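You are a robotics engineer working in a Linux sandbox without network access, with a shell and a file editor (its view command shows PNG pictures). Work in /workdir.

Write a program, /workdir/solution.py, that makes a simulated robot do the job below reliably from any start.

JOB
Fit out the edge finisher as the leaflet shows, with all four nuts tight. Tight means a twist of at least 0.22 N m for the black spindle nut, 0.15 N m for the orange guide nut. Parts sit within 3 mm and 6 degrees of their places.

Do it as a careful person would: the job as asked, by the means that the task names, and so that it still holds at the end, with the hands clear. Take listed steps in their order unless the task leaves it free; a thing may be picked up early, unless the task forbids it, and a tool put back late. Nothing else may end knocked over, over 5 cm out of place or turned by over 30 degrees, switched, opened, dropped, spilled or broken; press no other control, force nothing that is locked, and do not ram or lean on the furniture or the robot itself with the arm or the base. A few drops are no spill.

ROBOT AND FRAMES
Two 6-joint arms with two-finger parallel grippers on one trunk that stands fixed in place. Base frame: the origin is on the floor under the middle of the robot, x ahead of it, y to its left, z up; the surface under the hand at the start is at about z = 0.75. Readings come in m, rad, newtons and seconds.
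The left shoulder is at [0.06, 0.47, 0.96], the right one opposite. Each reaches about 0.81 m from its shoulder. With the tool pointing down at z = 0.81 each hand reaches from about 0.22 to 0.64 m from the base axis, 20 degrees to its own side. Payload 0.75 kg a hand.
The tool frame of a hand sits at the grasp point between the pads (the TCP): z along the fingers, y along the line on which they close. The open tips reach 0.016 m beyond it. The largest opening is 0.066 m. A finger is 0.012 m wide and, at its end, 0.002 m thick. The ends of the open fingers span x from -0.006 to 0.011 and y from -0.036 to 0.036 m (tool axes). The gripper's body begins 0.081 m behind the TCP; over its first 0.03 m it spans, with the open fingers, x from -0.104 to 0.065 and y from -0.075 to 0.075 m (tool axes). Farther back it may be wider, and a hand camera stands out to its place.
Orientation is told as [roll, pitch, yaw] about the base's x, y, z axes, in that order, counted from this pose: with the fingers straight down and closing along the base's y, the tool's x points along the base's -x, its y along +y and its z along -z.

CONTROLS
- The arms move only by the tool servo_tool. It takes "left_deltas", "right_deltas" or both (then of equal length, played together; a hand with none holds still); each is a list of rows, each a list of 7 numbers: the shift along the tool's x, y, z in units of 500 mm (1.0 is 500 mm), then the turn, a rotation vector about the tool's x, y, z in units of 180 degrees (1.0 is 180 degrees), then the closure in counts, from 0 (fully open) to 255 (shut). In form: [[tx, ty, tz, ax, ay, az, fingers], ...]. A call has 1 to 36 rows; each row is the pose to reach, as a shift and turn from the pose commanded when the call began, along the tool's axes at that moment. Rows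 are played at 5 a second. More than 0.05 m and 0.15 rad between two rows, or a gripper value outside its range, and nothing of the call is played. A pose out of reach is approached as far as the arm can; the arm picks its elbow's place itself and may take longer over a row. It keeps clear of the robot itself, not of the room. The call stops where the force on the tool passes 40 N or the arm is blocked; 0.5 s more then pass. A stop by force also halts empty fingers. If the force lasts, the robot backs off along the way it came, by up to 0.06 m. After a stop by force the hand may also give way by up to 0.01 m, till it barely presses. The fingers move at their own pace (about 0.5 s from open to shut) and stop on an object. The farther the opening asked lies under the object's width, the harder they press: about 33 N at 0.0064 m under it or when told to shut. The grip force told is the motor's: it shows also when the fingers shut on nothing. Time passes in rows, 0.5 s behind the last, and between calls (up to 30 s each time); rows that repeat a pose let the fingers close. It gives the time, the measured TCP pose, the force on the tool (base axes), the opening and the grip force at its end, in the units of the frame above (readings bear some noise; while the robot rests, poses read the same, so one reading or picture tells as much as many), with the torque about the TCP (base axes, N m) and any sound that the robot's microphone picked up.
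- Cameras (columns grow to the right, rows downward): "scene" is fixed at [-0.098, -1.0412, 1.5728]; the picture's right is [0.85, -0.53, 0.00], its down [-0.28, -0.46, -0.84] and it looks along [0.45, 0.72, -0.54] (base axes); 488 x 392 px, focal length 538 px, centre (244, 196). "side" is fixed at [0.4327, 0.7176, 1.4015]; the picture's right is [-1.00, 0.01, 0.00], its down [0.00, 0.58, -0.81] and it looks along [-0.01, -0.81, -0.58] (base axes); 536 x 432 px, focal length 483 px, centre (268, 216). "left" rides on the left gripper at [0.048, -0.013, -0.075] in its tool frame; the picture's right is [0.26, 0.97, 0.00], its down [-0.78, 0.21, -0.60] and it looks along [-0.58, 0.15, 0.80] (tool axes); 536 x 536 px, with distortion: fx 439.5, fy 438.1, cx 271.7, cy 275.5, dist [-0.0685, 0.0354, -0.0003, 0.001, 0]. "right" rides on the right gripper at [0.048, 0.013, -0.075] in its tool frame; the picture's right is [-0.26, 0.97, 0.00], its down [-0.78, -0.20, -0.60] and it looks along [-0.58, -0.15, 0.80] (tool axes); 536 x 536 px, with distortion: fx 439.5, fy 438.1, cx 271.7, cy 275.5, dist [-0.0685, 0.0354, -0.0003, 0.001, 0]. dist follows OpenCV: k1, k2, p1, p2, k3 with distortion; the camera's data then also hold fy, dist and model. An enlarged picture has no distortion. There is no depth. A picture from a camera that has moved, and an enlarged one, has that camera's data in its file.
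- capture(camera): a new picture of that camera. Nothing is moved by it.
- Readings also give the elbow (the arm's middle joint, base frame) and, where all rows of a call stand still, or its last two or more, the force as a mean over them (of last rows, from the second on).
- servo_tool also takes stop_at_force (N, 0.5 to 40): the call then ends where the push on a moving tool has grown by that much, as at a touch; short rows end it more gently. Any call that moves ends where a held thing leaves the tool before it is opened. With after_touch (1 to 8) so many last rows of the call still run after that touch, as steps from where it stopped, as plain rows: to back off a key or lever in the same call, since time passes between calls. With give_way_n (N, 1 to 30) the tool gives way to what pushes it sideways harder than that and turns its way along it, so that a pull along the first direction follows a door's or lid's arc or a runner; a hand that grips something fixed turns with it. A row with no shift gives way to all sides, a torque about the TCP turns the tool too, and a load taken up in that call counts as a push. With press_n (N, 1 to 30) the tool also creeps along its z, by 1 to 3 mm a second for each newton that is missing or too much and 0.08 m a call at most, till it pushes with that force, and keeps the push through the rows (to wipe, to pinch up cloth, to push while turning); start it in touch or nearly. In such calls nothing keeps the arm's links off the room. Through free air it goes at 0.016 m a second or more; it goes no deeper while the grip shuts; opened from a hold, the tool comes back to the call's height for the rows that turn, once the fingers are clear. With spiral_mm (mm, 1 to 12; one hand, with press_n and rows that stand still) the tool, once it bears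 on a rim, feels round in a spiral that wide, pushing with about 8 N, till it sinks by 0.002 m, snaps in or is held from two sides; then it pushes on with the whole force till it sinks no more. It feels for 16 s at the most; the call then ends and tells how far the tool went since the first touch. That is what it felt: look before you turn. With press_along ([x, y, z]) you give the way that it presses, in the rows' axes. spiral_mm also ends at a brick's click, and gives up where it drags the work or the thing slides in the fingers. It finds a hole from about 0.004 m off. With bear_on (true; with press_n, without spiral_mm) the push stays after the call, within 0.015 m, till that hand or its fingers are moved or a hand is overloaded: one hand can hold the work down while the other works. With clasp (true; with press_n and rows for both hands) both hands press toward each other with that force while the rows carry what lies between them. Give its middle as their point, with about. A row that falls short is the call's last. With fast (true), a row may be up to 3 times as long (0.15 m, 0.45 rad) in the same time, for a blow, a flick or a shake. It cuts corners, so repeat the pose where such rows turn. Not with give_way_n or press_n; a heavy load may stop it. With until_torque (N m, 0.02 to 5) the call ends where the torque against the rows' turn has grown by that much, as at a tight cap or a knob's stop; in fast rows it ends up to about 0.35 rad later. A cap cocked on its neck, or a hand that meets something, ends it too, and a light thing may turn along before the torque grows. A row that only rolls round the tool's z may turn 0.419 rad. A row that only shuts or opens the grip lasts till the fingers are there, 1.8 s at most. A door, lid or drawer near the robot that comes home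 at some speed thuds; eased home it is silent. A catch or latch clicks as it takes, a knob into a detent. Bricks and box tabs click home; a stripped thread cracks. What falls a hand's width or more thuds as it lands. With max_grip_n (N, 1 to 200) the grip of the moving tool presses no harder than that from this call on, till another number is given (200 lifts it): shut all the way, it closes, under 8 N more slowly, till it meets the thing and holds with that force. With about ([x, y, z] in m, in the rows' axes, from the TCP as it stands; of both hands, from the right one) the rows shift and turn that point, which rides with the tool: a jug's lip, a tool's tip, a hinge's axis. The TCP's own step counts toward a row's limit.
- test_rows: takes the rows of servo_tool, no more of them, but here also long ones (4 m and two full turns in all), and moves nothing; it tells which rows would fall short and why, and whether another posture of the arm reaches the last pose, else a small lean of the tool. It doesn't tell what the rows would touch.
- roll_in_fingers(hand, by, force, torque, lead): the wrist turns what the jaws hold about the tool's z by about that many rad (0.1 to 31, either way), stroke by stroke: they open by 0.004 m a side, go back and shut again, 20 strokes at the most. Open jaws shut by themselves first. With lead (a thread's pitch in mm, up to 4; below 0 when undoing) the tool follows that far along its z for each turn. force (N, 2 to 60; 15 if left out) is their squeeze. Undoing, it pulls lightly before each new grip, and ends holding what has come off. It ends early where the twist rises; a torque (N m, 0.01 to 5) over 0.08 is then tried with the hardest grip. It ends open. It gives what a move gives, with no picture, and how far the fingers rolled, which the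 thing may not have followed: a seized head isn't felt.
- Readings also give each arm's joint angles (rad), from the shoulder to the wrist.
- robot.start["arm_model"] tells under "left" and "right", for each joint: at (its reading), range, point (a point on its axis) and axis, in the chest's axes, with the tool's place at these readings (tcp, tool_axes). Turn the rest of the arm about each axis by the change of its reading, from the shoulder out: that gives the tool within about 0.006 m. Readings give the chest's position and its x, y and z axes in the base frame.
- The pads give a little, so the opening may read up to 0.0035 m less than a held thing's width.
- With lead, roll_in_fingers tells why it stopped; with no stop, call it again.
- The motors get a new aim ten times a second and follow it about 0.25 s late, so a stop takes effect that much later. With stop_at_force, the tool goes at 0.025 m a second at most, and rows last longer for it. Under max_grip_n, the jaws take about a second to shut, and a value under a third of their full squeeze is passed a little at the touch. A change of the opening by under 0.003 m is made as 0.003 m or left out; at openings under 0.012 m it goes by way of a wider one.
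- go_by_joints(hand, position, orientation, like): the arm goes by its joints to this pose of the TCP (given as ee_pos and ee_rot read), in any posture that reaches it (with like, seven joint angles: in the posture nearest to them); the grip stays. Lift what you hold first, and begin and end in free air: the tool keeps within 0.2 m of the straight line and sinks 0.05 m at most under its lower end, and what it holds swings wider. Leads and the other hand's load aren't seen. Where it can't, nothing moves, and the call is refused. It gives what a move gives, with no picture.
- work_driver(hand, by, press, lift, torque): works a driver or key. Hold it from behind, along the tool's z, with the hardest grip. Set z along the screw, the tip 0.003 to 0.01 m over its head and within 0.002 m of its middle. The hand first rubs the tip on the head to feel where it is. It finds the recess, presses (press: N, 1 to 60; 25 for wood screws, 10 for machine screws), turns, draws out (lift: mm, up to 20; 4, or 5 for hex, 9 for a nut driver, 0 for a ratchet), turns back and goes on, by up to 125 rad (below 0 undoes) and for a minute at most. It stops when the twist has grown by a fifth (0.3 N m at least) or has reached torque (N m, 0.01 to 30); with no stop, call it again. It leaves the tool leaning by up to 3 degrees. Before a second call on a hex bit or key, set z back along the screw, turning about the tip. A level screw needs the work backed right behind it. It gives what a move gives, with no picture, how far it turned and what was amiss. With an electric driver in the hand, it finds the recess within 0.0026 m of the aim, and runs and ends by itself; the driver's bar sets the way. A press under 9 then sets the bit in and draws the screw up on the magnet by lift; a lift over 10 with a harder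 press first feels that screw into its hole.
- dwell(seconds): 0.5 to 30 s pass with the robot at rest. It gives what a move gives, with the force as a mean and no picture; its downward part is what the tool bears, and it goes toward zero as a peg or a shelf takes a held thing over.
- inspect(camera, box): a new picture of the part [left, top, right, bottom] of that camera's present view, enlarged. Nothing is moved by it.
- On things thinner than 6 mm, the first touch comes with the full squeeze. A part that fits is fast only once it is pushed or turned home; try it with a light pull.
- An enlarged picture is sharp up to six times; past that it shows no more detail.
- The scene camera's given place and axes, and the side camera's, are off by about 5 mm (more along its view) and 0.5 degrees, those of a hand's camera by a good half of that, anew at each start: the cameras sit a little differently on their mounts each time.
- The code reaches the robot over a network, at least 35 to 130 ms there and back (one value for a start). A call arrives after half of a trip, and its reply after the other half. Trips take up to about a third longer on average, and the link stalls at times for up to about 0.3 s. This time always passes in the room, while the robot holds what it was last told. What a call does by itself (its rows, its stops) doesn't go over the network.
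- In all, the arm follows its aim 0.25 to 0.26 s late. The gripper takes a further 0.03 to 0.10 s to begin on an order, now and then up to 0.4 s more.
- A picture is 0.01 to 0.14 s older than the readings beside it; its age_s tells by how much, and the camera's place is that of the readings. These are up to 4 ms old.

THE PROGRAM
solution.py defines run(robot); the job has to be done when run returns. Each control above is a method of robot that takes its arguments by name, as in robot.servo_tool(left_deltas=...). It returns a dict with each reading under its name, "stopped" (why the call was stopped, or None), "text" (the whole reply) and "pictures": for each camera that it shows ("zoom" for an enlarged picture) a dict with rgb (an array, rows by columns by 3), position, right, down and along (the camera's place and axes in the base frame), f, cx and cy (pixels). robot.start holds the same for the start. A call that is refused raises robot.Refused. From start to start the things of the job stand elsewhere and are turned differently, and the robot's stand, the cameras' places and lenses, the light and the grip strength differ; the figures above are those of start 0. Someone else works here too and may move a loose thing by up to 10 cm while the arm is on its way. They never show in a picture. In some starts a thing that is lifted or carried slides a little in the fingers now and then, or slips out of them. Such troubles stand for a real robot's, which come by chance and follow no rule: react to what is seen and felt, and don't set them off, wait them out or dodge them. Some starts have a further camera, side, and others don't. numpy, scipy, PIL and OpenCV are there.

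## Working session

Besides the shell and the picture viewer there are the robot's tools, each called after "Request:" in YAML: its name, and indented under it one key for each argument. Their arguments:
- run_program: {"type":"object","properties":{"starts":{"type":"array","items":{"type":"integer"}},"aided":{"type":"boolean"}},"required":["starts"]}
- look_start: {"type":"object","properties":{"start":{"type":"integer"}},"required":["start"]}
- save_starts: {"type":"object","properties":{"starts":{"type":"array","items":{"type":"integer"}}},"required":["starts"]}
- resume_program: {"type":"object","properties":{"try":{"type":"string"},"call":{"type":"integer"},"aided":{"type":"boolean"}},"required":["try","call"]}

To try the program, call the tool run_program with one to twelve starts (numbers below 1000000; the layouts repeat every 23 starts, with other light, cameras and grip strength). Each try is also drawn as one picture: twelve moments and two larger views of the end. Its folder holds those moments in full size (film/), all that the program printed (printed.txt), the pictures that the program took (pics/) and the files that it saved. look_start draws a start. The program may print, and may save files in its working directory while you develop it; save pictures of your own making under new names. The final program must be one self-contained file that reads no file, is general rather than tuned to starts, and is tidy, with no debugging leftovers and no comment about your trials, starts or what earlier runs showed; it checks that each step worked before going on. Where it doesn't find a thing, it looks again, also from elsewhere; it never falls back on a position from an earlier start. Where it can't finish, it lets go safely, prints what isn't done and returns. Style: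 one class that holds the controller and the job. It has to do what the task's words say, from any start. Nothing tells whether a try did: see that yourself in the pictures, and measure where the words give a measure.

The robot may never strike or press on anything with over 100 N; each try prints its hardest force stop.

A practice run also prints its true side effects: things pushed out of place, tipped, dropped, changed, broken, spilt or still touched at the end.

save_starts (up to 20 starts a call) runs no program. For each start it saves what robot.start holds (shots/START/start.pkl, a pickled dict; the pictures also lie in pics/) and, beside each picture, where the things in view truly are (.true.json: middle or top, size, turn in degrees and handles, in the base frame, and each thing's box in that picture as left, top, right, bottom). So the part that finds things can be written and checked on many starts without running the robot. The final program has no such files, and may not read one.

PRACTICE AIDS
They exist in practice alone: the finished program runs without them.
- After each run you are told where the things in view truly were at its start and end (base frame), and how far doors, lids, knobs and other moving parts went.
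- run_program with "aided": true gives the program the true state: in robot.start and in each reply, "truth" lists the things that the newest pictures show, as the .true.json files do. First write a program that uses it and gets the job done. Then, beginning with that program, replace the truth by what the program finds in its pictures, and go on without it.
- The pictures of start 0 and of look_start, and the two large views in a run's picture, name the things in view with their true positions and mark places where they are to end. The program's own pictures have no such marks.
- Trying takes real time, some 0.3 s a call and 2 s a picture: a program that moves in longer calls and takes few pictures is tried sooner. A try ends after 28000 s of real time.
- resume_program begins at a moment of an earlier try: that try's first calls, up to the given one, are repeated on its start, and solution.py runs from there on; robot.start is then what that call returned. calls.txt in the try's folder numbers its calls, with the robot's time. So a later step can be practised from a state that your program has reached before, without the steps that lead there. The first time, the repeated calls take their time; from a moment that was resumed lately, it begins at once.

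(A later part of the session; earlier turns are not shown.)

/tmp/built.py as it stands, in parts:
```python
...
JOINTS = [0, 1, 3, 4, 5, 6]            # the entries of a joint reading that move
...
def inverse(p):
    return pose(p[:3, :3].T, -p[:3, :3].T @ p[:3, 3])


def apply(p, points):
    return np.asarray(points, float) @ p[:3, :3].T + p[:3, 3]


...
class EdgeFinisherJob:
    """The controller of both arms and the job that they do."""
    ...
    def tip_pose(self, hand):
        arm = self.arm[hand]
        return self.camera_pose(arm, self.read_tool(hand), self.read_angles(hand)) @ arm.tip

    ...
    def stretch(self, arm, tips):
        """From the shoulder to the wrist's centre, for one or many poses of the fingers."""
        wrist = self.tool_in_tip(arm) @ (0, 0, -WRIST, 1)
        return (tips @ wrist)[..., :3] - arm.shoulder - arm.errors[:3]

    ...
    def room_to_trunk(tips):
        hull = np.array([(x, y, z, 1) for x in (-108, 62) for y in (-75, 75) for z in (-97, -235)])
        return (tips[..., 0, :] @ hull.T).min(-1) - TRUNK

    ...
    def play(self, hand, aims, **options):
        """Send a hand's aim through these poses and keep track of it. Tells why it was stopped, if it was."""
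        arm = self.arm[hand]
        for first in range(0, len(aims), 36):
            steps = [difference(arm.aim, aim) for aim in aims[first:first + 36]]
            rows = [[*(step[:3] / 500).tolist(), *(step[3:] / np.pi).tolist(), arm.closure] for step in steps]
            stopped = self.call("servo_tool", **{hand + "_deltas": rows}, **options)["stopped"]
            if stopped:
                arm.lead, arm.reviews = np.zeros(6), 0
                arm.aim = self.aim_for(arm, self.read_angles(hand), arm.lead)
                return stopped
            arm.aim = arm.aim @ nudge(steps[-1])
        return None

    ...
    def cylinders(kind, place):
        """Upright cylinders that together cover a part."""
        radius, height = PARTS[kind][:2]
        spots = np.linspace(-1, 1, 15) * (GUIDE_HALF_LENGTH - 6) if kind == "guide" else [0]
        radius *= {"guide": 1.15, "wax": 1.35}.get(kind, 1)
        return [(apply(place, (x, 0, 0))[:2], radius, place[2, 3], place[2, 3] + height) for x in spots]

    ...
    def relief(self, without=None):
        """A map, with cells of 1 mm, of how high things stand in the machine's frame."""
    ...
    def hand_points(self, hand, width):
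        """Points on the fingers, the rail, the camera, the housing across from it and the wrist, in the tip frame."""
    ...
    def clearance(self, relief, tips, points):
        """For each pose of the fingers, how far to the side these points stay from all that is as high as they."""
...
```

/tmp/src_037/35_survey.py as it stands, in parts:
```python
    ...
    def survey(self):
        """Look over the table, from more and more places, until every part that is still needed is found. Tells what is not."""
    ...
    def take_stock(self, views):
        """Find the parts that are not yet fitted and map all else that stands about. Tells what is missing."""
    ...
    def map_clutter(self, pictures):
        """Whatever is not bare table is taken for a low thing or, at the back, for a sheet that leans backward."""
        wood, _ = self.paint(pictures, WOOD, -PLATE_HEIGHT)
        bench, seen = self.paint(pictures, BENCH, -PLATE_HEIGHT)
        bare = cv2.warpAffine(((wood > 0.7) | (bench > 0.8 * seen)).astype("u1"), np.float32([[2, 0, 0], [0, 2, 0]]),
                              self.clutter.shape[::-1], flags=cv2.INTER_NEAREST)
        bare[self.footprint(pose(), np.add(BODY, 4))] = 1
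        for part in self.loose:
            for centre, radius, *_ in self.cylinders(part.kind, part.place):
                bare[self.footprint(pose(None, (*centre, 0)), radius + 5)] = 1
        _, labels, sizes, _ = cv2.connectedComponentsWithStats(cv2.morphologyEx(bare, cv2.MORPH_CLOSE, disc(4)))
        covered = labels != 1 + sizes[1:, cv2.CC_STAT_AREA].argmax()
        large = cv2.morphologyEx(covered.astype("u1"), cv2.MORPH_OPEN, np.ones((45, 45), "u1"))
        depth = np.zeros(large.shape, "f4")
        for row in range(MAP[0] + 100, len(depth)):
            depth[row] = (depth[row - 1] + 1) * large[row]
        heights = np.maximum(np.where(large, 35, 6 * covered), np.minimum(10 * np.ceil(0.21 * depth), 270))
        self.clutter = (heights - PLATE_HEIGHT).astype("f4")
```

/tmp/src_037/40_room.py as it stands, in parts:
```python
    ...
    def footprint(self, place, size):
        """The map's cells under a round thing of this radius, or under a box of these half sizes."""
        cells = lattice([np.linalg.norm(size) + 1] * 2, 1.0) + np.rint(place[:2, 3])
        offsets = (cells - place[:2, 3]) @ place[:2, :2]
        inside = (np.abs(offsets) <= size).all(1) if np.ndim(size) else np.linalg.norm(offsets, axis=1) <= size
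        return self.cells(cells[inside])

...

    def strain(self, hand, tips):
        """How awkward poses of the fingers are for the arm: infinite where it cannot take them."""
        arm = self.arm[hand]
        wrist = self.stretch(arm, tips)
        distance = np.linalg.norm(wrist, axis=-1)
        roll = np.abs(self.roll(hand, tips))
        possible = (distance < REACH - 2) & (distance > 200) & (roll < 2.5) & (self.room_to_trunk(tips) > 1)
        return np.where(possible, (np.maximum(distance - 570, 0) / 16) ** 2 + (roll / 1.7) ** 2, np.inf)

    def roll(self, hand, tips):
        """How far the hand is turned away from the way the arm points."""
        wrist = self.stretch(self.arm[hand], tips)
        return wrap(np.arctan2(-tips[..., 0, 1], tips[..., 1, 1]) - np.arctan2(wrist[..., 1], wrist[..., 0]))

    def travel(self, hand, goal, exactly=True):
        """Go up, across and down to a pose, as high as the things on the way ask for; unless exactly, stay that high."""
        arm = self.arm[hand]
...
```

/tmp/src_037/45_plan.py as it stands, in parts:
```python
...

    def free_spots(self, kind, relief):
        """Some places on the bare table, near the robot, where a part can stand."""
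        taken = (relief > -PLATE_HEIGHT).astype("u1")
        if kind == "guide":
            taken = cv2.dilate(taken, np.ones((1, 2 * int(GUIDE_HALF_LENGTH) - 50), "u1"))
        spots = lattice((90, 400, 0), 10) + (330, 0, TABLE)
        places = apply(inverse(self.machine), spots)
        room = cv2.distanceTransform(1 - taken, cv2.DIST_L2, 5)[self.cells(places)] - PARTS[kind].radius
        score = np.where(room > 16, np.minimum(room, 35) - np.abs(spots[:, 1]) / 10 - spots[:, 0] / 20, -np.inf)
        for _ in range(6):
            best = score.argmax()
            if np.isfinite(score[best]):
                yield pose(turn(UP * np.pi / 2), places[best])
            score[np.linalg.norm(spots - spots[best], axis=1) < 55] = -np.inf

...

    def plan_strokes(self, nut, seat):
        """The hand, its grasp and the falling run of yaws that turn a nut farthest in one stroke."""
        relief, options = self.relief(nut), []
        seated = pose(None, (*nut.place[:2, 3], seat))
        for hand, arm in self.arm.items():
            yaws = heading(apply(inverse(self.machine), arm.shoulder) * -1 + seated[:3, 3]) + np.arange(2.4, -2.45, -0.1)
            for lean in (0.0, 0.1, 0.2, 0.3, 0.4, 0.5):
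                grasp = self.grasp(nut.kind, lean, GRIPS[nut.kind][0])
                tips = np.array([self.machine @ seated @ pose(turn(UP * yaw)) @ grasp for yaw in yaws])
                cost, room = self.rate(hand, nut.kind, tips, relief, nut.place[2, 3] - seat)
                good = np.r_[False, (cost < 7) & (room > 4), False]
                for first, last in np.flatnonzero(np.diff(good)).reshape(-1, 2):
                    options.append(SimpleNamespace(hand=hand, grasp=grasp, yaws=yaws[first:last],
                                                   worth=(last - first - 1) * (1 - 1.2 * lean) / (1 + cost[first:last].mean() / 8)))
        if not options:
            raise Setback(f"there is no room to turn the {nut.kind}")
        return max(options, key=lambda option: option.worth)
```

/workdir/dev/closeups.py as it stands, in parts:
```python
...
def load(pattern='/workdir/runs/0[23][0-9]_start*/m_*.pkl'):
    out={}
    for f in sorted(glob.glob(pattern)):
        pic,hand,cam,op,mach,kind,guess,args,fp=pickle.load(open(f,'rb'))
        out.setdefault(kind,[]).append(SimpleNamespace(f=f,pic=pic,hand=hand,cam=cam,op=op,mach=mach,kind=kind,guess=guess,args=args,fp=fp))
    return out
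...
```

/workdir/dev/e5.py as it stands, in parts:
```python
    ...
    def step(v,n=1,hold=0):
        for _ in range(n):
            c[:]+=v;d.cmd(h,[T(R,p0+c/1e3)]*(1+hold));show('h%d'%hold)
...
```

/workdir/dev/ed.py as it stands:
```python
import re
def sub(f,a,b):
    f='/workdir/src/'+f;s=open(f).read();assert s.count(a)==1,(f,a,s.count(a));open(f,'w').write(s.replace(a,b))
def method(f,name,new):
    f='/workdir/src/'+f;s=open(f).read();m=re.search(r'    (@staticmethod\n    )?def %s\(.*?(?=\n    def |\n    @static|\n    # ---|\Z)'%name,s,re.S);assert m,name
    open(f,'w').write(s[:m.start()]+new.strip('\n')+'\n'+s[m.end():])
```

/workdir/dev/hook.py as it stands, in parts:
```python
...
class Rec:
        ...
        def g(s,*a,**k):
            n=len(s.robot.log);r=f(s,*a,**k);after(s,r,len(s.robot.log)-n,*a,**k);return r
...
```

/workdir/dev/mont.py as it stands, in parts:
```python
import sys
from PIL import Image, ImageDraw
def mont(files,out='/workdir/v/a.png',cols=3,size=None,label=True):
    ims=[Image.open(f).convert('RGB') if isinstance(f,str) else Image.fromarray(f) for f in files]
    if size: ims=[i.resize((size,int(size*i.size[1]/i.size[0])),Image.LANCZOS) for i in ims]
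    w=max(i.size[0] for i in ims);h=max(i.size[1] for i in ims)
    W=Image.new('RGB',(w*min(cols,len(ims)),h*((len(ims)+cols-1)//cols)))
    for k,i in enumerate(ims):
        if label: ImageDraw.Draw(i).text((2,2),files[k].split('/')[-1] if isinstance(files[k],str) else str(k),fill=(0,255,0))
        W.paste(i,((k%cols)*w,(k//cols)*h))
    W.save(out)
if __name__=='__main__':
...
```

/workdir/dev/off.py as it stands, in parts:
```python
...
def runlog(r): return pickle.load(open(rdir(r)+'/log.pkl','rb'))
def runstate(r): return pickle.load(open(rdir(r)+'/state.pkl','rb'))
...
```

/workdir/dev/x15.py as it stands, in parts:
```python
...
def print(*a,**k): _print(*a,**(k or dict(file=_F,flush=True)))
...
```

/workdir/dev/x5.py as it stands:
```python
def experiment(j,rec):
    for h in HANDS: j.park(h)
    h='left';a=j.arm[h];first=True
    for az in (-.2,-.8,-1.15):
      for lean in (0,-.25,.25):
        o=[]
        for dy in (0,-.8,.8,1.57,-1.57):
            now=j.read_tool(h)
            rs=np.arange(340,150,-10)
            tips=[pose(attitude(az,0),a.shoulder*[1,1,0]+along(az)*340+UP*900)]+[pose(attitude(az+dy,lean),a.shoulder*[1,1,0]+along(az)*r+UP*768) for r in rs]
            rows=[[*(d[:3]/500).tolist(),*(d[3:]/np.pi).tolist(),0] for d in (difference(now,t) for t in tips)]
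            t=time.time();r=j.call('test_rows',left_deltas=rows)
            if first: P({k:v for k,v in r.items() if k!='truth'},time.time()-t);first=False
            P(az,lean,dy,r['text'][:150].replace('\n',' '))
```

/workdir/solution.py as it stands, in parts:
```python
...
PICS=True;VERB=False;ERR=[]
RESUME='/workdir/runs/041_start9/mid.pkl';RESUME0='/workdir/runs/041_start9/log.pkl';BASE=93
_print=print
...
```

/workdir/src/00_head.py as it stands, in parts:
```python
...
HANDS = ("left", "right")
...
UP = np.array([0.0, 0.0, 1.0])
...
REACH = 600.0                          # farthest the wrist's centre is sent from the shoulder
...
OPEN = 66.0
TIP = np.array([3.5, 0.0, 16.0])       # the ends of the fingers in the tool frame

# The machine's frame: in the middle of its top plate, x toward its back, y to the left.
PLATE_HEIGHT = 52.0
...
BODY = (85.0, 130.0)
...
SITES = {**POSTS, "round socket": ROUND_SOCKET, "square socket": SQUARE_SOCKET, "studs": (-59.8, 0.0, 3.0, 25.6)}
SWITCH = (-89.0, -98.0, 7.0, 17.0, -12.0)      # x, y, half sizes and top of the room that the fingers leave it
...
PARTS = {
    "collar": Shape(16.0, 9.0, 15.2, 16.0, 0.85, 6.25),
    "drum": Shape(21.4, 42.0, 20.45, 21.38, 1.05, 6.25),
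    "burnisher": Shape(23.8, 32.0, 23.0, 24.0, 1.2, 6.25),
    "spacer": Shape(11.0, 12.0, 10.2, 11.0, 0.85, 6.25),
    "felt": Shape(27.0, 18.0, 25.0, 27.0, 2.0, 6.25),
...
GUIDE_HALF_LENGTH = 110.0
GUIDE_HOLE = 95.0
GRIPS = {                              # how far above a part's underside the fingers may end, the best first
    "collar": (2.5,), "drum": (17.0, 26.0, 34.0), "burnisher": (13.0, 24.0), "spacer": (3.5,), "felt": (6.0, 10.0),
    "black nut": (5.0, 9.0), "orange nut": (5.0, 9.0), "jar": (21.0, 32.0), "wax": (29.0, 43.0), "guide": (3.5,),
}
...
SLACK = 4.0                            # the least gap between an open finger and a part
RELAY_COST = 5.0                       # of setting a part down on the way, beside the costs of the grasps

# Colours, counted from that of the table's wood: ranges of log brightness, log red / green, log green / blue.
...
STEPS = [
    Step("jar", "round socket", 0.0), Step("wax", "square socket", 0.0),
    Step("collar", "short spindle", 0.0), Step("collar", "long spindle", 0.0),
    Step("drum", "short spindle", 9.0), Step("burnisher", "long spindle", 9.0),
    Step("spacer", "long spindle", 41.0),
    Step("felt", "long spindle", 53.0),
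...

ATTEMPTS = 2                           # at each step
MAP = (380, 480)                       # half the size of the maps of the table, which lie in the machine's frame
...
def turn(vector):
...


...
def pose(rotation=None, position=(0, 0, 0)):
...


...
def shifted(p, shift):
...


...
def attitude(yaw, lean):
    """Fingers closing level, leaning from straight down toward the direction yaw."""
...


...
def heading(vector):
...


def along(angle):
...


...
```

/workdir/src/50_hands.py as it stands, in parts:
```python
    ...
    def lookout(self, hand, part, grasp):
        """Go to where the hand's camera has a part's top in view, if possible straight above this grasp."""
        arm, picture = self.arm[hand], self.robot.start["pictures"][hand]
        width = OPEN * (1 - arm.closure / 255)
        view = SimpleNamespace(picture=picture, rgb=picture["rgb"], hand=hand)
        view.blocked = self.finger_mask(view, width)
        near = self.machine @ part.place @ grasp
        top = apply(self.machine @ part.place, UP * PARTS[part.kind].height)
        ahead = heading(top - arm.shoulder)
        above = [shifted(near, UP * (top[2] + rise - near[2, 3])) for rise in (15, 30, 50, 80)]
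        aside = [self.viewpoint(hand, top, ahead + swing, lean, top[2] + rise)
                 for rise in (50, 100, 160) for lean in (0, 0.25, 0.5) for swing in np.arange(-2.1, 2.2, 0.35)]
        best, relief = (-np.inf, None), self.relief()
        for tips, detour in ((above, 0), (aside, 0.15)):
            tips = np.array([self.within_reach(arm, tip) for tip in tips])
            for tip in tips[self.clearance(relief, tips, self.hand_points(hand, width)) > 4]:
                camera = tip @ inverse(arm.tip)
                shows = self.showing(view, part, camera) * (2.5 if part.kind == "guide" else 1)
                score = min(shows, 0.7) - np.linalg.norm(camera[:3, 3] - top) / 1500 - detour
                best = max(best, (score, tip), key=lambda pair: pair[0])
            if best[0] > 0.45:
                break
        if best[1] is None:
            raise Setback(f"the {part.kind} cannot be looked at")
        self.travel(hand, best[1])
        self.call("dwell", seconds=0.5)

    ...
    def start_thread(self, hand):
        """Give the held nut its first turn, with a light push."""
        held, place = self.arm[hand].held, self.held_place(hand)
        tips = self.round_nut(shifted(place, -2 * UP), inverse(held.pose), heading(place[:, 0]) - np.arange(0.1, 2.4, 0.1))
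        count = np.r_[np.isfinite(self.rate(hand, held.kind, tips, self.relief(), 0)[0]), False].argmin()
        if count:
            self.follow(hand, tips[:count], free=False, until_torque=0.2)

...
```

```bash
cd /workdir; cut -c1-190 runs/042_start9/o.txt
```

```text
#99    experiment d [0.  0.7 0.5] [-0.   0.1 -0.1] share 0.85 at [-115.1   55.   -51.5] tilt [-0.   0.1] w 0.0 ([0.38, 0.015, 0.756], 90.0, 0)
#107    sink left 6.4 in 3 F [-7.0, 11.0, 7.0] 
guide pressed point-top [ 1.3 -0.7  0.4] lean 0.00 F [-7.4, 11.3, 7.2] w 0.0 ([0.381, 0.014, 0.756], 90.0, 0)
guide dragged 0.5 point-top [-14.   -2.3   0.5] lean 0.01 F [8.9, -10.7, -0.7] w 0.0 ([0.374, 0.012, 0.756], 90.0, 0)
guide dragged 1.0 point-top [-34.2  -1.4  -3.7] lean 0.01 F [4.2, -8.6, -3.3] w 0.0 ([0.362, 0.012, 0.756], 91.0, 0)
guide risen point-top [-34.3  -1.9  20.6] lean 0.01 F [-0.2, 1.2, -3.8] w 0.0 ([0.362, 0.012, 0.756], 91.0, 0)
#124    experiment d [-1.  -0.7  0.4] [0. 0. 0.] share 0.80 at [-115.9  205.   -51.6] tilt [ 0. -0.] w 0.0 ([0.38, 0.165, 0.758], -47.0, 0)
#131    sink left 3.3 in 6 F [-4.0, 2.0, 14.0] 
orange nut pressed point-top [ 2.2 -2.7 -2.7] lean 0.52 F [-4.4, 2.3, 14.3] w 0.0 ([0.382, 0.163, 0.758], -47.0, 1)
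orange nut dragged 0.5 point-top [ 1.6 30.4 -2.9] lean 0.52 F [3.3, -6.5, -0.6] w 0.0 ([0.381, 0.196, 0.758], -47.0, 0)
#137    follow off experiment [ 1.3 -7.9  4.8] q2 2.29
orange nut dragged 1.0 point-top [ 1.4 62.1 -3.1] lean 0.53 F [3.9, -5.4, -1.1] w 0.0 ([0.381, 0.228, 0.758], -47.0, 0)
orange nut risen point-top [ 0.  60.9 18.7] lean 0.53 F [2.2, -2.8, -3.2] w 0.0 ([0.381, 0.229, 0.758], -47.0, 0)
#144    follow off move [-19.9 -12.7  -2.4] q2 2.35
#145    follow off move [-25.8  -1.5  -7.6] q2 2.37
#148    experiment d [-0.5 -1.4  0.3] [-0.1  0.1  0. ] share 0.84 at [-202.4  233.3  -51.7] tilt [0.1 0.1] w 0.0 ([0.293, 0.194, 0.754], -12.0, 0)
#149    follow off settle [-29.4   3.3  -7.9] q2 2.36
#150    follow off settle [-28.2   2.6  -8. ] q2 2.36
#151    follow off settle [-29.    4.   -8.1] q2 2.36
#165    sink left 4.6 in 8 F [-6.0, 7.0, 25.0] 
collar pressed point-top [ 3.9 -3.4 -1.4] lean 0.37 F [-5.7, 6.9, 24.6] w 0.0 ([0.293, 0.191, 0.754], -12.0, 0)
#168    !! force left [10.1, -16.8, 34.1]
#168    follow off experiment [-28.    3.4   1.9] q2 2.42
collar dragged 0.5 point-top [-5.4 38.9 -3.7] lean 0.33 F [10.1, -16.8, 34.1] w 0.0 ([0.289, 0.23, 0.754], -11.0, 0)
collar dragged 1.0 point-top [28.1 73.8 -4.2] lean 0.50 F [0.9, -3.1, 8.1] w 0.0 ([0.321, 0.266, 0.754], -8.0, 0)
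collar risen point-top [25.9 77.1 17. ] lean 0.49 F [1.3, -1.2, -5.1] w 0.0 ([0.32, 0.268, 0.754], -9.0, 0)
#177    follow off move [ -0.6  -0.4 -34.4] q2 2.55
#178    follow off move [-271.2   71.4  -28.9] q2 2.47
#179    follow off move [-354.7  107.3  -36.9] q2 2.78
#182    experiment d [-7.5 -6.7  1. ] [-0. -0.  0.] share 0.00 at [109.  227.6 -51. ] tilt [-0.  0.] w 0.0 ([0.611, 0.194, 0.77], -133.0, 0)
#184    follow off settle [-256.1   46.6   -5.8] q2 2.60
#185    follow off settle [-404.5  119.2   11.9] q2 2.97
#187    follow off settle [-233.6    6.8   80.2] q2 2.59
#208    settle [185.9   2.3  -3.5] in 26
#218    sink left -0.2 in 10 F [-1.0, 2.0, 4.0] 
jar pressed point-top [-175.9    1.9   -6.2] lean 1.26 F [-1.0, 2.3, 4.0] w 0.0 ([0.611, 0.194, 0.77], -133.0, 0)
#222    follow off experiment [-165.3  -33.2  222.2] q2 2.40
jar dragged 0.5 point-top [-160.3   -5.7  208.6] lean 1.82 F [-1.0, 0.5, -5.6] w 0.0 ([0.611, 0.194, 0.77], -133.0, 0)
#227    follow off experiment [-184.3  -53.1  276.3] q2 2.46
jar dragged 1.0 point-top [-179.4    4.2  262.8] lean 1.84 F [-0.9, -0.6, -4.4] w 0.0 ([0.611, 0.194, 0.77], -133.0, 0)
#230    follow off move [-237.3   54.7   -2.7] q2 3.04
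jar risen point-top [-415.6   58.   285.7] lean 2.17 F [1.8, -1.8, 5.3] w 0.0 ([0.611, 0.194, 0.77], -133.0, 0)
#233    follow off move [-307.8   60.9  250.5] q2 3.04
#235    follow off move [-202.3    8.7  302.4] q2 2.61
#238    experiment d [-8.2 -6.6  0.7] [-0.1 -0.   0. ] share 0.00 at [ -6.1 224.3 -51.3] tilt [-0.   0.1] w 0.0 ([0.497, 0.19, 0.771], -60.0, 0)
#240    follow off settle [-322.9   79.1  416.5] q2 2.80
#242    follow off settle [-178.8   26.6  438. ] q2 2.29
#244    follow off settle [-230.9   71.1  557.2] q2 2.13
#265    settle [  91.4    3.6 -578.5] in 27
#272    sink left 591.6 in 7 F [-3.0, 3.0, -6.0] 
drum pressed point-top [-75.7  -9.1 585.6] lean 1.87 F [-3.1, 2.8, -5.7] w 0.0 ([0.497, 0.19, 0.771], -60.0, 0)
#283    follow off experiment [-153.  -120.4  164.1] q2 1.05
drum dragged 0.5 point-top [-324.3  110.1  742.2] lean 1.72 F [-1.3, -5.0, 5.8] w 0.0 ([0.497, 0.19, 0.771], -60.0, 0)
#298    follow off experiment [ 107.9 -380.6  165.3] q2 0.26
drum dragged 1.0 point-top [ -61.8 -151.8  744.4] lean 2.24 F [0.1, 3.3, 4.0] w 0.0 ([0.497, 0.19, 0.771], -60.0, 0)
#301    follow off move [-245.8  784.7   12.6] q2 0.25
drum risen point-top [-331.1  667.5  781.1] lean 1.83 F [1.7, -1.3, -3.4] w 0.0 ([0.497, 0.19, 0.771], -60.0, 0)
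#304    follow off park [-128.7  379.   557.9] q2 0.25
#309    experiment d [ 0.5  0.  -0.1] [-0.   0.1 -0. ] share 0.77 at [   8.2 -303.7  -52.1] tilt [0.1 0. ] w 0.0 ([0.504, -0.343, 0.766], 162.0, 0)
#319    sink left 2.2 in 7 F [-6.0, -1.0, 12.0] 
burnisher pressed point-top [ 2.6  0.6 -3.8] lean 0.51 F [-5.6, -0.6, 12.4] w 0.0 ([0.507, -0.343, 0.766], 162.0, 0)
burnisher dragged 0.5 point-top [ 4.5 28.  -3.5] lean 0.51 F [-5.7, -4.6, 7.1] w 0.0 ([0.51, -0.317, 0.766], 163.0, 0)
burnisher dragged 1.0 point-top [ 4.7 59.2 -3.5] lean 0.52 F [-4.2, -4.9, 7.6] w 0.0 ([0.51, -0.286, 0.766], 163.0, 0)
burnisher risen point-top [ 3.2 61.7 20.5] lean 0.51 F [-1.1, -0.5, -5.1] w 0.0 ([0.509, -0.285, 0.766], 163.0, 0)
#336    experiment d [ 2.1  0.3 -0.3] [-0.  0. -0.] share 0.77 at [158.4 -50.5 -52.3] tilt [0. 0.] w 0.0 ([0.653, -0.09, 0.756], 160.0, 0)
#348    !! force right [22.8, 10.2, 10.9]
#352    !! force right [23.1, 8.3, 14.5]
#353    !! force right [24.1, 8.5, 14.3]
#354    !! force right [25.7, 7.8, 15.9]
#355    !! force right [21.0, 5.0, 21.0]
#356    !! force right [14.7, 0.2, 26.5]
#357    !! force right [16.4, 0.9, 29.1]
#358    !! force right [16.3, 0.2, 29.8]
#359    !! force right [22.3, 3.0, 28.5]
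#360    !! force right [23.8, 4.5, 25.7]
#360    settle [ -3.    0.  -17.5] in 24
#361    !! stopped in row 2 (right hand): the force on the tool passed its limit at 40 N (the readings are from after the stop); the commanded pose is now the measured one None
#369    sink left 29.7 in 9 F [9.0, 5.0, 3.0] 
spacer pressed point-top [ 0.9  0.6 23.7] lean 0.73 F [9.2, 5.4, 2.7] w 0.0 ([0.653, -0.09, 0.756], 160.0, 0)
spacer dragged 0.5 point-top [  1.  -34.1  20.6] lean 0.60 F [-9.2, -4.0, 1.8] w 0.0 ([0.653, -0.09, 0.756], 160.0, 0)
spacer dragged 1.0 point-top [ -1.6 -70.5  13.2] lean 0.59 F [12.6, 6.0, -4.0] w 0.0 ([0.653, -0.09, 0.756], 160.0, 0)
spacer risen point-top [ -2.2 -71.1  33.2] lean 0.58 F [-1.9, -0.3, -4.2] w 0.0 ([0.653, -0.09, 0.756], 160.0, 0)
#386    experiment d [0.6 0.4 0. ] [-0.  -0.  -0.1] share 0.77 at [-145.9 -257.6  -52. ] tilt [-0.  0.] w 0.0 ([0.35, -0.298, 0.759], 159.0, 0)
#397    !! force right [-13.0, -7.9, 23.9]
#398    !! force right [-14.0, -8.2, 25.9]
#399    !! force right [-14.2, -7.0, 26.2]
#399    sink left 1.0 in 9 F [-14.0, -7.0, 26.0] 
felt pressed point-top [ 3.4  1.8 -5. ] lean 0.30 F [-14.2, -7.0, 26.2] w 0.3 ([0.353, -0.297, 0.758], 159.0, 3)
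#402    follow off experiment [5.7 5.2 6.6] q2 2.42
felt dragged 0.5 point-top [  5.8 -19.8  -3.6] lean 0.33 F [5.3, 5.5, 2.7] w 0.0 ([0.357, -0.316, 0.759], 160.0, 1)
#405    follow off experiment [6.7 5.2 6.7] q2 2.46
felt dragged 1.0 point-top [  6.8 -44.8  -3.4] lean 0.33 F [3.6, 4.9, 2.0] w 0.0 ([0.357, -0.341, 0.759], 160.0, 1)
felt risen point-top [  8.7 -44.5  21.9] lean 0.33 F [-2.7, 0.8, -5.4] w 0.0 ([0.356, -0.342, 0.759], 161.0, 0)
follow errors mean [-64.02  20.1   54.63] sd [113.98 124.81 137.3 ] 61
```

```bash
cd /workdir/dev; cat > q1.py <<'E'
from off import *
name='042_start9';L=runlog(name);j=EdgeFinisherJob.__new__(EdgeFinisherJob);j.__dict__.update(pickle.load(open('/workdir/runs/041_start9/mid.pkl','rb')))
for i in (137,141,142,143,144,145,149,150,168,171,174,177,178,179,180):
    n,k,r=L[i-93]
    if n!='servo_tool': continue
    j.reading=r;t=j.tip_pose('left')
    print(i,len(k.get('left_deltas',[])),t[:3,3].round(),'stretch %.0f trunk %.0f'%(np.linalg.norm(j.stretch(j.arm['left'],t)),j.room_to_trunk(t)),np.array(r['left_joint angles'])[JOINTS],r['left_elbow'],r['text'][:230].replace('\n',' ') if i in(144,177,178) else '')
j.reading=L[360-93][2];t=j.tip_pose('right');pts=j.hand_points('right',0);rel=j.relief([p for p in j.loose if p.kind=='spacer'][0])
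c=np.array([j.clearance(rel,t[None],p[None])[0] for p in pts]);k=np.argsort(c)[:4]
print(c[k],pts[k],apply(inverse(j.machine)@t,pts[k]),np.array(j.reading['right_joint angles'])[JOINTS],j.reading['right_elbow'],apply(inverse(j.machine)@t,(0,0,-216)))
print(j.arm['left'].limits.T)
E
python q1.py; ls ../runs/042_start9/film ../runs/042_start9/pics | head -80 | tr '\n' ' '
```

```text
137 9 [384. 222. 765.] stretch 302 trunk 63 [ 0.63  0.36  2.29 -0.83 -0.06  0.73] [0.1918, 0.375, 1.2191] 
143 3 [383. 222. 817.] stretch 304 trunk 62 [ 0.63  0.2   2.29 -2.78 -0.12  2.71] [0.155, 0.4, 1.242] 
144 5 [299. 177. 816.] stretch 286 trunk -1 [ 0.87  0.14  2.35 -3.01 -0.17  3.  ] [0.1249, 0.3927, 1.2493] time_s: 186.5 left_ee_pos: [0.2975, 0.1805, 0.8323] left_ee_rot: [-0.021, -0.483, -0.875] left_ft_force: [-3.8, 4.2, 0.6] left_torque: [-0.06, -0.12, 0.0] left_grip_width: 0.0 left_grasp_force: 25.7 left_joint angles: [0.873, 0.14
145 5 [293. 188. 774.] stretch 281 trunk -3 [ 0.87  0.26  2.37 -3.03 -0.08  3.03] [0.147, 0.3668, 1.2339] 
149 8 [290. 192. 757.] stretch 284 trunk -0 [ 0.87  0.31  2.36 -3.01 -0.09  3.  ] [0.1561, 0.3559, 1.2271] 
150 8 [291. 191. 757.] stretch 284 trunk -1 [ 0.87  0.32  2.36 -3.   -0.07  3.  ] [0.1562, 0.355, 1.2269] 
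168 16 [291. 227. 757.] stretch 268 trunk 4 [ 0.8   0.28  2.42 -2.99 -0.11  2.99] [0.1569, 0.371, 1.2331] 
171 15 [325. 262. 757.] stretch 235 trunk 1 [ 0.68  0.28  2.54 -3.    0.19  3.  ] [0.1682, 0.3822, 1.2319] 
174 5 [323. 266. 778.] stretch 234 trunk 1 [ 0.68  0.18  2.54 -2.76  0.09  2.75] [0.147, 0.3992, 1.2449] 
177 4 [322. 265. 785.] stretch 234 trunk 1 [ 0.68  0.15  2.54 -2.64  0.06  2.63] [0.1411, 0.4039, 1.2472] time_s: 222.0 left_ee_pos: [0.3195, 0.2678, 0.8012] left_ee_rot: [0.037, -0.499, -0.696] left_ft_force: [-0.4, -1.8, -4.2] left_torque: [0.02, -0.15, 0.03] left_grip_width: 0.0 left_grasp_force: 25.8 left_joint angles: [0.681, 0.1
178 13 [345. 258. 789.] stretch 253 trunk 21 [ 0.65  0.18  2.48 -2.67  0.03  2.63] [0.149, 0.4029, 1.2451] time_s: 223.1 left_ee_pos: [0.342, 0.2604, 0.8061] left_ee_rot: [0.033, -0.516, -0.688] left_ft_force: [-4.3, 2.2, 0.5] left_torque: [0.0, -0.14, 0.0] left_grip_width: 0.0 left_grasp_force: 26.4 left_joint angles: [0.648, 0.178, 0
179 24 [261. 294. 775.] stretch 166 trunk -61 [ 0.76  0.08  2.78 -2.91  0.23  2.94] [0.12, 0.4129, 1.2541] 
180 2 [261. 293. 776.] stretch 166 trunk -61 [ 0.76  0.08  2.78 -2.92  0.23  2.95] [0.12, 0.4129, 1.2541] 
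[-2.44  0.16  3.56  4.55] [[ 56.  13. -86.]
 [ 56.  23. -96.]
 [ 56.   3. -86.]
 [ 46.  13. -86.]] [[  74.99  -92.38   12.39]
 [  63.87  -87.65   19.74]
 [  80.57 -100.67   12.57]
 [  81.17  -88.07   18.97]] [ 0.55  1.04  0.9   0.06  0.47 -0.04] [0.3059, -0.3191, 1.0611] [  44.95 -125.39  147.34]
[[-3.05 -1.82  0.03 -3.05 -1.83 -3.05]
 [ 3.05  1.22  3.11  3.05  2.2   3.05]]
../runs/042_start9/film: 00_0s.png 01_47s.png 02_102s.png 03_156s.png 04_195s.png 05_259s.png 06_327s.png 07_384s.png 08_411s.png 09_455s.png 10_484s.png 11_490s.png  ../runs/042_start9/pics: 114_right.json 114_right.png 121_left.json 121_left.png 131_scene.json 131_scene.png 132_left.json 132_left.png 134_scene.json 134_scene.png 135_left.json 135_left.png 137_scene.json 137_scene.png 138_left.json 138_left.png 140_scene.json 140_scene.png 141_left.json 141_left.png 147_zoom.json 147_zoom.png 156_scene.json 156_scene.png 157_left.json 157_left.png 159_scene.json 159_scene.png 160_left.json 160_left.png 162_scene.json 162_scene.png 163_left.json 163_left.png 165_scene.json 165_scene.png 166_left.json 166_left.png 172_zoom.json 172_zoom.png 192_scene.json 192_scene.png 193_left.json 193_left.png 195_scene.json 195_scene.png 196_left.json 196_left.png 198_scene.json 198_scene.png 199_left.json 199_left.png 201_scene.json 201_scene.png 202_left.json 202_left.png 208_zoom.json 208_zoom.png 248_scene.json 248_scene.png 249_left.json 249_left.png 252_scene.json 252_scene.png 253_left.json 
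```

```bash
cd /workdir/dev; python - <<'E'
from ed import *
sub('00_head.py','''RELAY_COST = 5.0                       # of setting a part down on the way, beside the costs of the grasps
''','''EASY = 5.0                             # a grasp that costs more is worth moving the part beforehand
''')
sub('00_head.py','ATTEMPTS = 2 ','ATTEMPTS = 6 ')
sub('00_head.py','''TIP = np.array([3.5, 0.0, 16.0])       # the ends of the fingers in the tool frame
''','''TIP = np.array([3.5, 0.0, 16.0])       # the ends of the fingers in the tool frame
CORNER = np.array([4.9, 0.0, 0.0])     # the lowest point of the shut fingers when they lean, in the tip frame
''')
method('40_room.py','relief','''
    def relief(self, without=None, parts=None):
        """A map, with cells of 1 mm, of how high things stand in the machine's frame."""
        things = [(pose(), BODY, 0), (pose(None, (*SWITCH[:2], 0)), SWITCH[2:4], SWITCH[4])]
        things += [(pose(None, (x, y, 0)), (size, size) if site == "square socket" else size, top)
                   for site, (x, y, size, top) in SITES.items() if site != "studs"]
        for part in self.fitted + self.loose if parts is None else parts:
            if part is not without:
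                radius, height = PARTS[part.kind][:2]
                size = {"wax": (radius, radius), "guide": (GUIDE_HALF_LENGTH, radius)}.get(part.kind, radius)
                things.append((part.place, size, part.place[2, 3] + height))
        heights = self.clutter.copy()
        for place, size, top in things:
            cells = self.footprint(place, size)
            heights[cells] = np.maximum(heights[cells], top)
        return heights
''')
method('40_room.py','strain','''
    def strain(self, hand, tips):
        """How awkward poses of the fingers are for the arm: infinite where it cannot take them."""
        distance = np.linalg.norm(self.stretch(self.arm[hand], tips), axis=-1)
        roll, bend = np.abs(self.roll(hand, tips)), self.bend(hand, tips)
        possible = (distance < REACH - 2) & (distance > 180) & (roll < 2.5) & (bend > 0.33) & (self.room_to_trunk(tips) > 1)
        cost = (np.maximum(distance - 570, 0) / 16) ** 2 + (roll / 1.7) ** 2 + (np.maximum(0.6 - bend, 0) / 0.15) ** 2
        return np.where(possible, cost, np.inf)

    def bend(self, hand, tips):
        """How far the hand is bent down from the forearm. A straight wrist would whirl round at the least turn."""
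        wrist = self.stretch(self.arm[hand], tips)
        level, distance = np.linalg.norm(wrist[..., :2], axis=-1), np.linalg.norm(wrist, axis=-1)
        forearm = np.arctan2(wrist[..., 2], level) - np.arccos(np.minimum(distance / (REACH + 6), 1))
        return forearm - np.arctan2(tips[..., 2, 2], (tips[..., :2, 2] * wrist[..., :2]).sum(-1) / level)
''')
sub('35_survey.py','''        heights = np.maximum(np.where(large, 35, 6 * covered), np.minimum(10 * np.ceil(0.21 * depth), 270))
''','''        heights = np.maximum(np.where(large, 35, 6 * covered), np.minimum(10 * np.ceil(0.21 * depth), 270))
        heights[np.logical_and.accumulate(covered) & (np.arange(len(depth)) < MAP[0] - 200)[:, None]] = 0.5
''')
sub('35_survey.py','''"""Whatever is not bare table is taken for a low thing or, at the back, for a sheet that leans backward."""''','''"""Whatever is not bare table is taken for a low thing, at the back for a leaning sheet, in front for the drop."""''')
s=open('/workdir/src/45_plan.py').read()
a=s.index('    @staticmethod\n    def grasp');b=s.index('    def free_spots')
s=s[:a]+'''    @staticmethod
    def grasp(kind, lean, height, ahead=0.0, cant=0.0):
        """The fingers' pose on a part, in its frame. With cant, one finger ends higher than the other."""
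        height += 3.4 * abs(np.sin(lean)) - PARTS[kind].radius * abs(cant)
        ahead += min(PARTS[kind].height - height, 12) / 2 * np.tan(lean)
        return pose(turn((cant, 0, 0)) @ attitude(0, lean), (ahead, 0, height))

    def rate(self, hand, width, tips, relief, lift=0.0):
        """The costs of these poses of the fingers at this opening, and the room that they have."""
        cost = (self.strain(hand, tips) + self.strain(hand, pose(None, UP * lift) @ tips)) / 2
        room, possible = np.zeros(cost.shape), np.isfinite(cost)
        if possible.any():
            room[possible] = self.clearance(relief, tips[possible], self.hand_points(hand, width))
        return np.where(room > 1.5, cost + (np.maximum(10 - room, 0) / 3) ** 2, np.inf), room

    def berths(self, kind, place, relief, lift=50.0, gaps=(0,), grasps=None):
        """For each hand and grasp, the best way for it to face a part at this place or a small gap above."""
        count, radius = {"wax": 4, "guide": 2}.get(kind, 36), PARTS[kind].radius
        places = np.array([place @ pose(turn(UP * 2 * np.pi * k / count), UP * gap) for gap in gaps for k in range(count)])
        grasps = grasps or [(self.grasp(kind, lean, height), (lean / 0.2) ** 2 / 2 + rank)
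                            for lean in LEANS for rank, height in enumerate(GRIPS[kind])]
        tips = self.machine @ places @ np.array([grasp for grasp, _ in grasps])[:, None]
        result = []
        for hand in HANDS:
            costs, rooms = self.rate(hand, 2 * (radius + SLACK), tips, relief, lift)
            for (grasp, effort), cost, room in zip(grasps, costs + np.repeat(gaps, count) / 3, rooms):
                k = cost.argmin()
                result.append(SimpleNamespace(hand=hand, grasp=grasp, place=places[k], cost=cost[k] + effort,
                                              width=2 * (radius + np.clip(SLACK + 0.6 * (room[k] - 4), SLACK, 9))))
        return result

'''+s[b:]
s=s.replace('RELAY_COST','EASY').replace('self.rate(hand, nut.kind, tips,','self.rate(hand, 2 * (PARTS[nut.kind].radius + SLACK), tips,')
s=s.replace('''    def plan_strokes(''','''    def hardship(self, part, place):
        """What it will cost to take a part from this place when the last turn of its kind has come."""
        last = max(index for index, step in enumerate(STEPS) if step.kind == part.kind)
        parts = [SimpleNamespace(kind=kind, place=pose(turn(UP * np.pi / 2), (*SITES[site][:2], seat))) for kind, site, seat in STEPS[:last]]
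        parts += [other for other in self.loose if other.kind in [step.kind for step in STEPS[last + 1:]]]
        return min(way.cost for way in self.berths(part.kind, place, self.relief(part, parts)))

    def pinches(self, part):
        """Ways to take a part that is hard to get at: also by its very top, off its middle and askew."""
        kind = part.kind
        grasps = [(self.grasp(kind, lean, height, ahead, cant), (lean / 0.25) ** 2 / 2 + rank + ahead / 4 + 10 * abs(cant))
                  for lean in np.arange(0, 0.66, 0.04) for rank, height in enumerate(GRIPS[kind])
                  for ahead, cant in [(0, 0)] + [(a, c) for a in (0, 5, 9) for c in (-0.2, -0.1, 0, 0.1, 0.2) if height > 30]]
        return self.berths(kind, part.place, self.relief(part), grasps=grasps)

    def drags(self, part):
        """Ways to pull a part along the table, with a corner of the shut fingers in its hole, to where it is easy to take."""
        def trail(place, shift):
            front = apply(place, hole) + shift
            return pose(turn(UP * heading(front - apply(place, -hole))), front) @ pose(None, -hole)

        def gap(place):
            return min(free[self.cells(centre)] - radius for centre, radius, *_ in self.cylinders(part.kind, place))

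        hole, relief = np.array([GUIDE_HOLE * (part.kind == "guide"), 0, 0]), self.relief(part)
        free = cv2.distanceTransform((relief == -PLATE_HEIGHT).astype("u1"), cv2.DIST_L2, 5)
        grasps = np.array([pose(attitude(yaw, lean), hole + UP * (PARTS[part.kind].height - 3)) @ pose(None, -CORNER)
                           for yaw in np.arange(0, 6.2, 0.13) for lean in np.arange(0.35, 0.8, 0.04)])
        ways = []
        for place in (part.place, part.place @ pose(turn(UP * np.pi)))[:1 + hole.any()]:
            for hand in HANDS:
                costs = self.rate(hand, 0, self.machine @ place @ grasps, relief, 30)[0]
                best = grasps[costs.argsort()[:min(np.isfinite(costs).sum(), 30)]]
                for angle in np.arange(0, 6.2, np.pi / 12) if len(best) else ():
                    costs = np.zeros(len(best))
                    for length in range(0, 201, 20):
                        shift = length * along(angle)
                        costs = np.maximum(costs, self.rate(hand, 0, self.machine @ shifted(place, shift) @ best, relief)[0])
                        if np.isinf(costs.min()) or gap(trail(place, shift)) < min(gap(place) + length / 8, 8) - 1:
                            break
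                        if length >= 40 and (left := self.hardship(part, trail(place, shift))) < np.inf:
                            ways.append(SimpleNamespace(hand=hand, grasp=best[costs.argmin()], place=place, width=0, shift=shift,
                                                        cost=costs.min() + length / 80 + left))
        return ways

    def plan_rescue(self, part):
        """A part to move now, and the way, if this one would be hard to take later on: itself, or else a neighbour."""
        hardship = self.hardship(part, part.place)
        if hardship < EASY + 2:
            return None
        way = min(self.pinches(part) + (self.drags(part) if PARTS[part.kind].mouth else []), key=lambda way: way.cost)
        if way.cost < hardship - 1:
            return part, way
        for other in sorted(self.loose, key=lambda other: np.linalg.norm((other.place - part.place)[:2, 3])):
            if np.isinf(hardship) and other is not part and np.linalg.norm((other.place - part.place)[:2, 3]) < 130:
                way = min(self.pinches(other), key=lambda way: way.cost)
                if way.cost < np.inf:
                    return other, way
        return None

    def plan_strokes(''')
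open('/workdir/src/45_plan.py','w').write(s)
sub('50_hands.py','self.rate(hand, held.kind, tips, self.relief(), 0)[0]','self.rate(hand, 2 * (PARTS[held.kind].radius + SLACK), tips, self.relief())[0]')
sub('50_hands.py','for tip in tips[self.clearance(relief, tips, self.hand_points(hand, width)) > 4]:','for tip in tips[(self.clearance(relief, tips, self.hand_points(hand, width)) > 4) & (self.bend(hand, tips) > 0.33)]:')
E
cat > p5.py <<'E'
from off import *
import os
lean=lambda g:np.arccos(-g[2,2])
for n in sys.argv[1:]:
    name=f'041_start{n}';cache=f'/tmp/st41_{n}.pkl'
    if os.path.exists(cache): j=EdgeFinisherJob.__new__(EdgeFinisherJob);j.__dict__.update(runstate(name));j.loose,j.clutter=pickle.load(open(cache,'rb'))
    else:
        j,vs,_=survey(name);j.take_stock(vs);pickle.dump((j.loose,j.clutter),open(cache,'wb'))
    print(n,'hard:',[(p.kind,p.place[:2,3].round().tolist(),round(float(h),1)) for p in j.loose if (h:=j.hardship(p,p.place))>4])
    for _ in range(6):
        t=time.time();r=next(filter(None,map(j.plan_rescue,j.loose)),None)
        if r is None: break
        p,w=r;tip=j.machine@w.place@w.grasp
        print('   ',p.kind,w.hand,'cost %.1f lean %.2f head %.2f cant %.2f'%(w.cost,lean(w.grasp),heading(tip[:,2]),w.grasp[2,1]),w.grasp[:3,3].round(1),'room',j.rate(w.hand,w.width and 2*PARTS[p.kind].radius+8,tip[None],j.relief(p))[1],'DRAG %s'%w.shift.round() if not w.width else '','%.0fs'%(time.time()-t))
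        if w.width:
            rel=j.relief(p);ws=[x for s in j.free_spots(p.kind,rel) for x in j.berths(p.kind,s,rel,grasps=[(w.grasp,0)]) if x.hand==w.hand];x=min(ws,key=lambda x:x.cost);p.place=x.place;print('      to',x.place[:2,3].round(),'%.1f'%x.cost)
        else:
            hole=np.array([95*(p.kind=='guide'),0,0]);f=apply(w.place,hole)+w.shift;p.place=pose(turn(UP*heading(f-apply(w.place,-hole))),f)@pose(None,-hole)
    print('   left',[(p.kind,round(float(h),1)) for p in j.loose if (h:=j.hardship(p,p.place))>4],'%.0fs'%(time.time()-t))
E
(OMP_NUM_THREADS=1 python p5.py 0 1 2 3 5 > /tmp/a1.txt 2>&1 &  OMP_NUM_THREADS=1 python p5.py 7 8 9 10 11 > /tmp/a2.txt 2>&1; wait); cat /tmp/a1.txt /tmp/a2.txt | cut -c1-250
```

```text
0 hard: [('collar', [134.0, 41.0], inf)]
    collar right cost 5.2 lean 0.51 head 1.31 cant 0.00 [1.1 4.1 8.4] room [10.68] DRAG [ 16. -58.   0.] 2s
   left [] 2s
1 hard: [('jar', [120.0, 122.0], inf), ('guide', [-123.0, -100.0], inf), ('felt', [119.0, -106.0], 6.2)]
    jar left cost 6.3 lean 0.48 head -0.23 cant -0.20 [ 2.3  0.  30.1] room [9.32]  1s
      to [-175.   58.] 0.1
    guide left cost 1.2 lean 0.39 head -1.24 cant 0.00 [90.6 -1.1 10.9] room [20.] DRAG [-42. -42.   0.] 6s
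   left [('felt', 6.2)] 2s
2 hard: [('orange nut', [145.0, -54.0], inf)]
    orange nut right cost 12.8 lean 0.59 head 1.04 cant 0.00 [ 2.1  3.5 15.7] room [1.55] DRAG [  -0. -180.    0.] 2s
   left [] 1s
3 hard: []
   left [] 2s
5 hard: [('guide', [-123.0, 9.0], 13.4)]
    guide left cost 0.8 lean 0.35 head -1.02 cant 0.00 [98.3  3.2 10.7] room [20.] DRAG [-35. -20.   0.] 5s
   left [] 2s
7 hard: [('guide', [-117.0, -104.0], inf), ('black nut', [130.0, -86.0], inf), ('jar', [102.0, -2.0], inf)]
    guide left cost 0.7 lean 0.51 head -1.23 cant 0.00 [99.   1.6 11.4] room [16.62] DRAG [-35. -20.   0.] 5s
    black nut right cost 17.5 lean 0.59 head 1.16 cant 0.00 [ 1.6  3.7 15.7] room [5.51] DRAG [ 35. -20.   0.] 1s
    black nut right cost 5.7 lean 0.56 head 1.04 cant 0.00 [ 1.6  0.  10.8] room [8.11]  1s
      to [-196.  130.] 0.2
    jar left cost 7.5 lean 0.36 head -0.01 cant 0.00 [10.3  0.  33.2] room [7.12]  1s
      to [-204. -150.] 0.0
   left [] 2s
8 hard: [('orange nut', [115.0, -93.0], inf)]
    spacer right cost 0.1 lean 0.12 head 0.51 cant 0.00 [0.5 0.  3.9] room [20.]  1s
      to [-117. -170.] 0.0
   left [('orange nut', inf)] 2s
9 hard: [('spacer', [156.0, -51.0], inf), ('guide', [-114.0, 55.0], inf)]
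    guide left cost 0.8 lean 0.39 head -1.05 cant 0.00 [98.9  2.3 10.9] room [10.52] DRAG [-39. -10.   0.] 6s
   left [('spacer', inf)] 2s
10 hard: [('collar', [116.0, -112.0], inf), ('jar', [110.0, -3.0], inf)]
    collar right cost 2.6 lean 0.71 head 1.55 cant 0.00 [0.  3.7 9.2] room [9.32] DRAG [ -0. -60.   0.] 3s
    jar right cost 15.9 lean 0.55 head 0.68 cant 0.20 [11.8  0.  30.4] room [2.19]  1s
      to [-203.  101.] 0.1
   left [] 2s
11 hard: [('orange nut', [122.0, -46.0], inf)]
    orange nut left cost 2.5 lean 0.67 head -1.60 cant 0.00 [-0.1 -3.8 16. ] room [9.68] DRAG [16. 58.  0.] 2s
   left [] 2s
```

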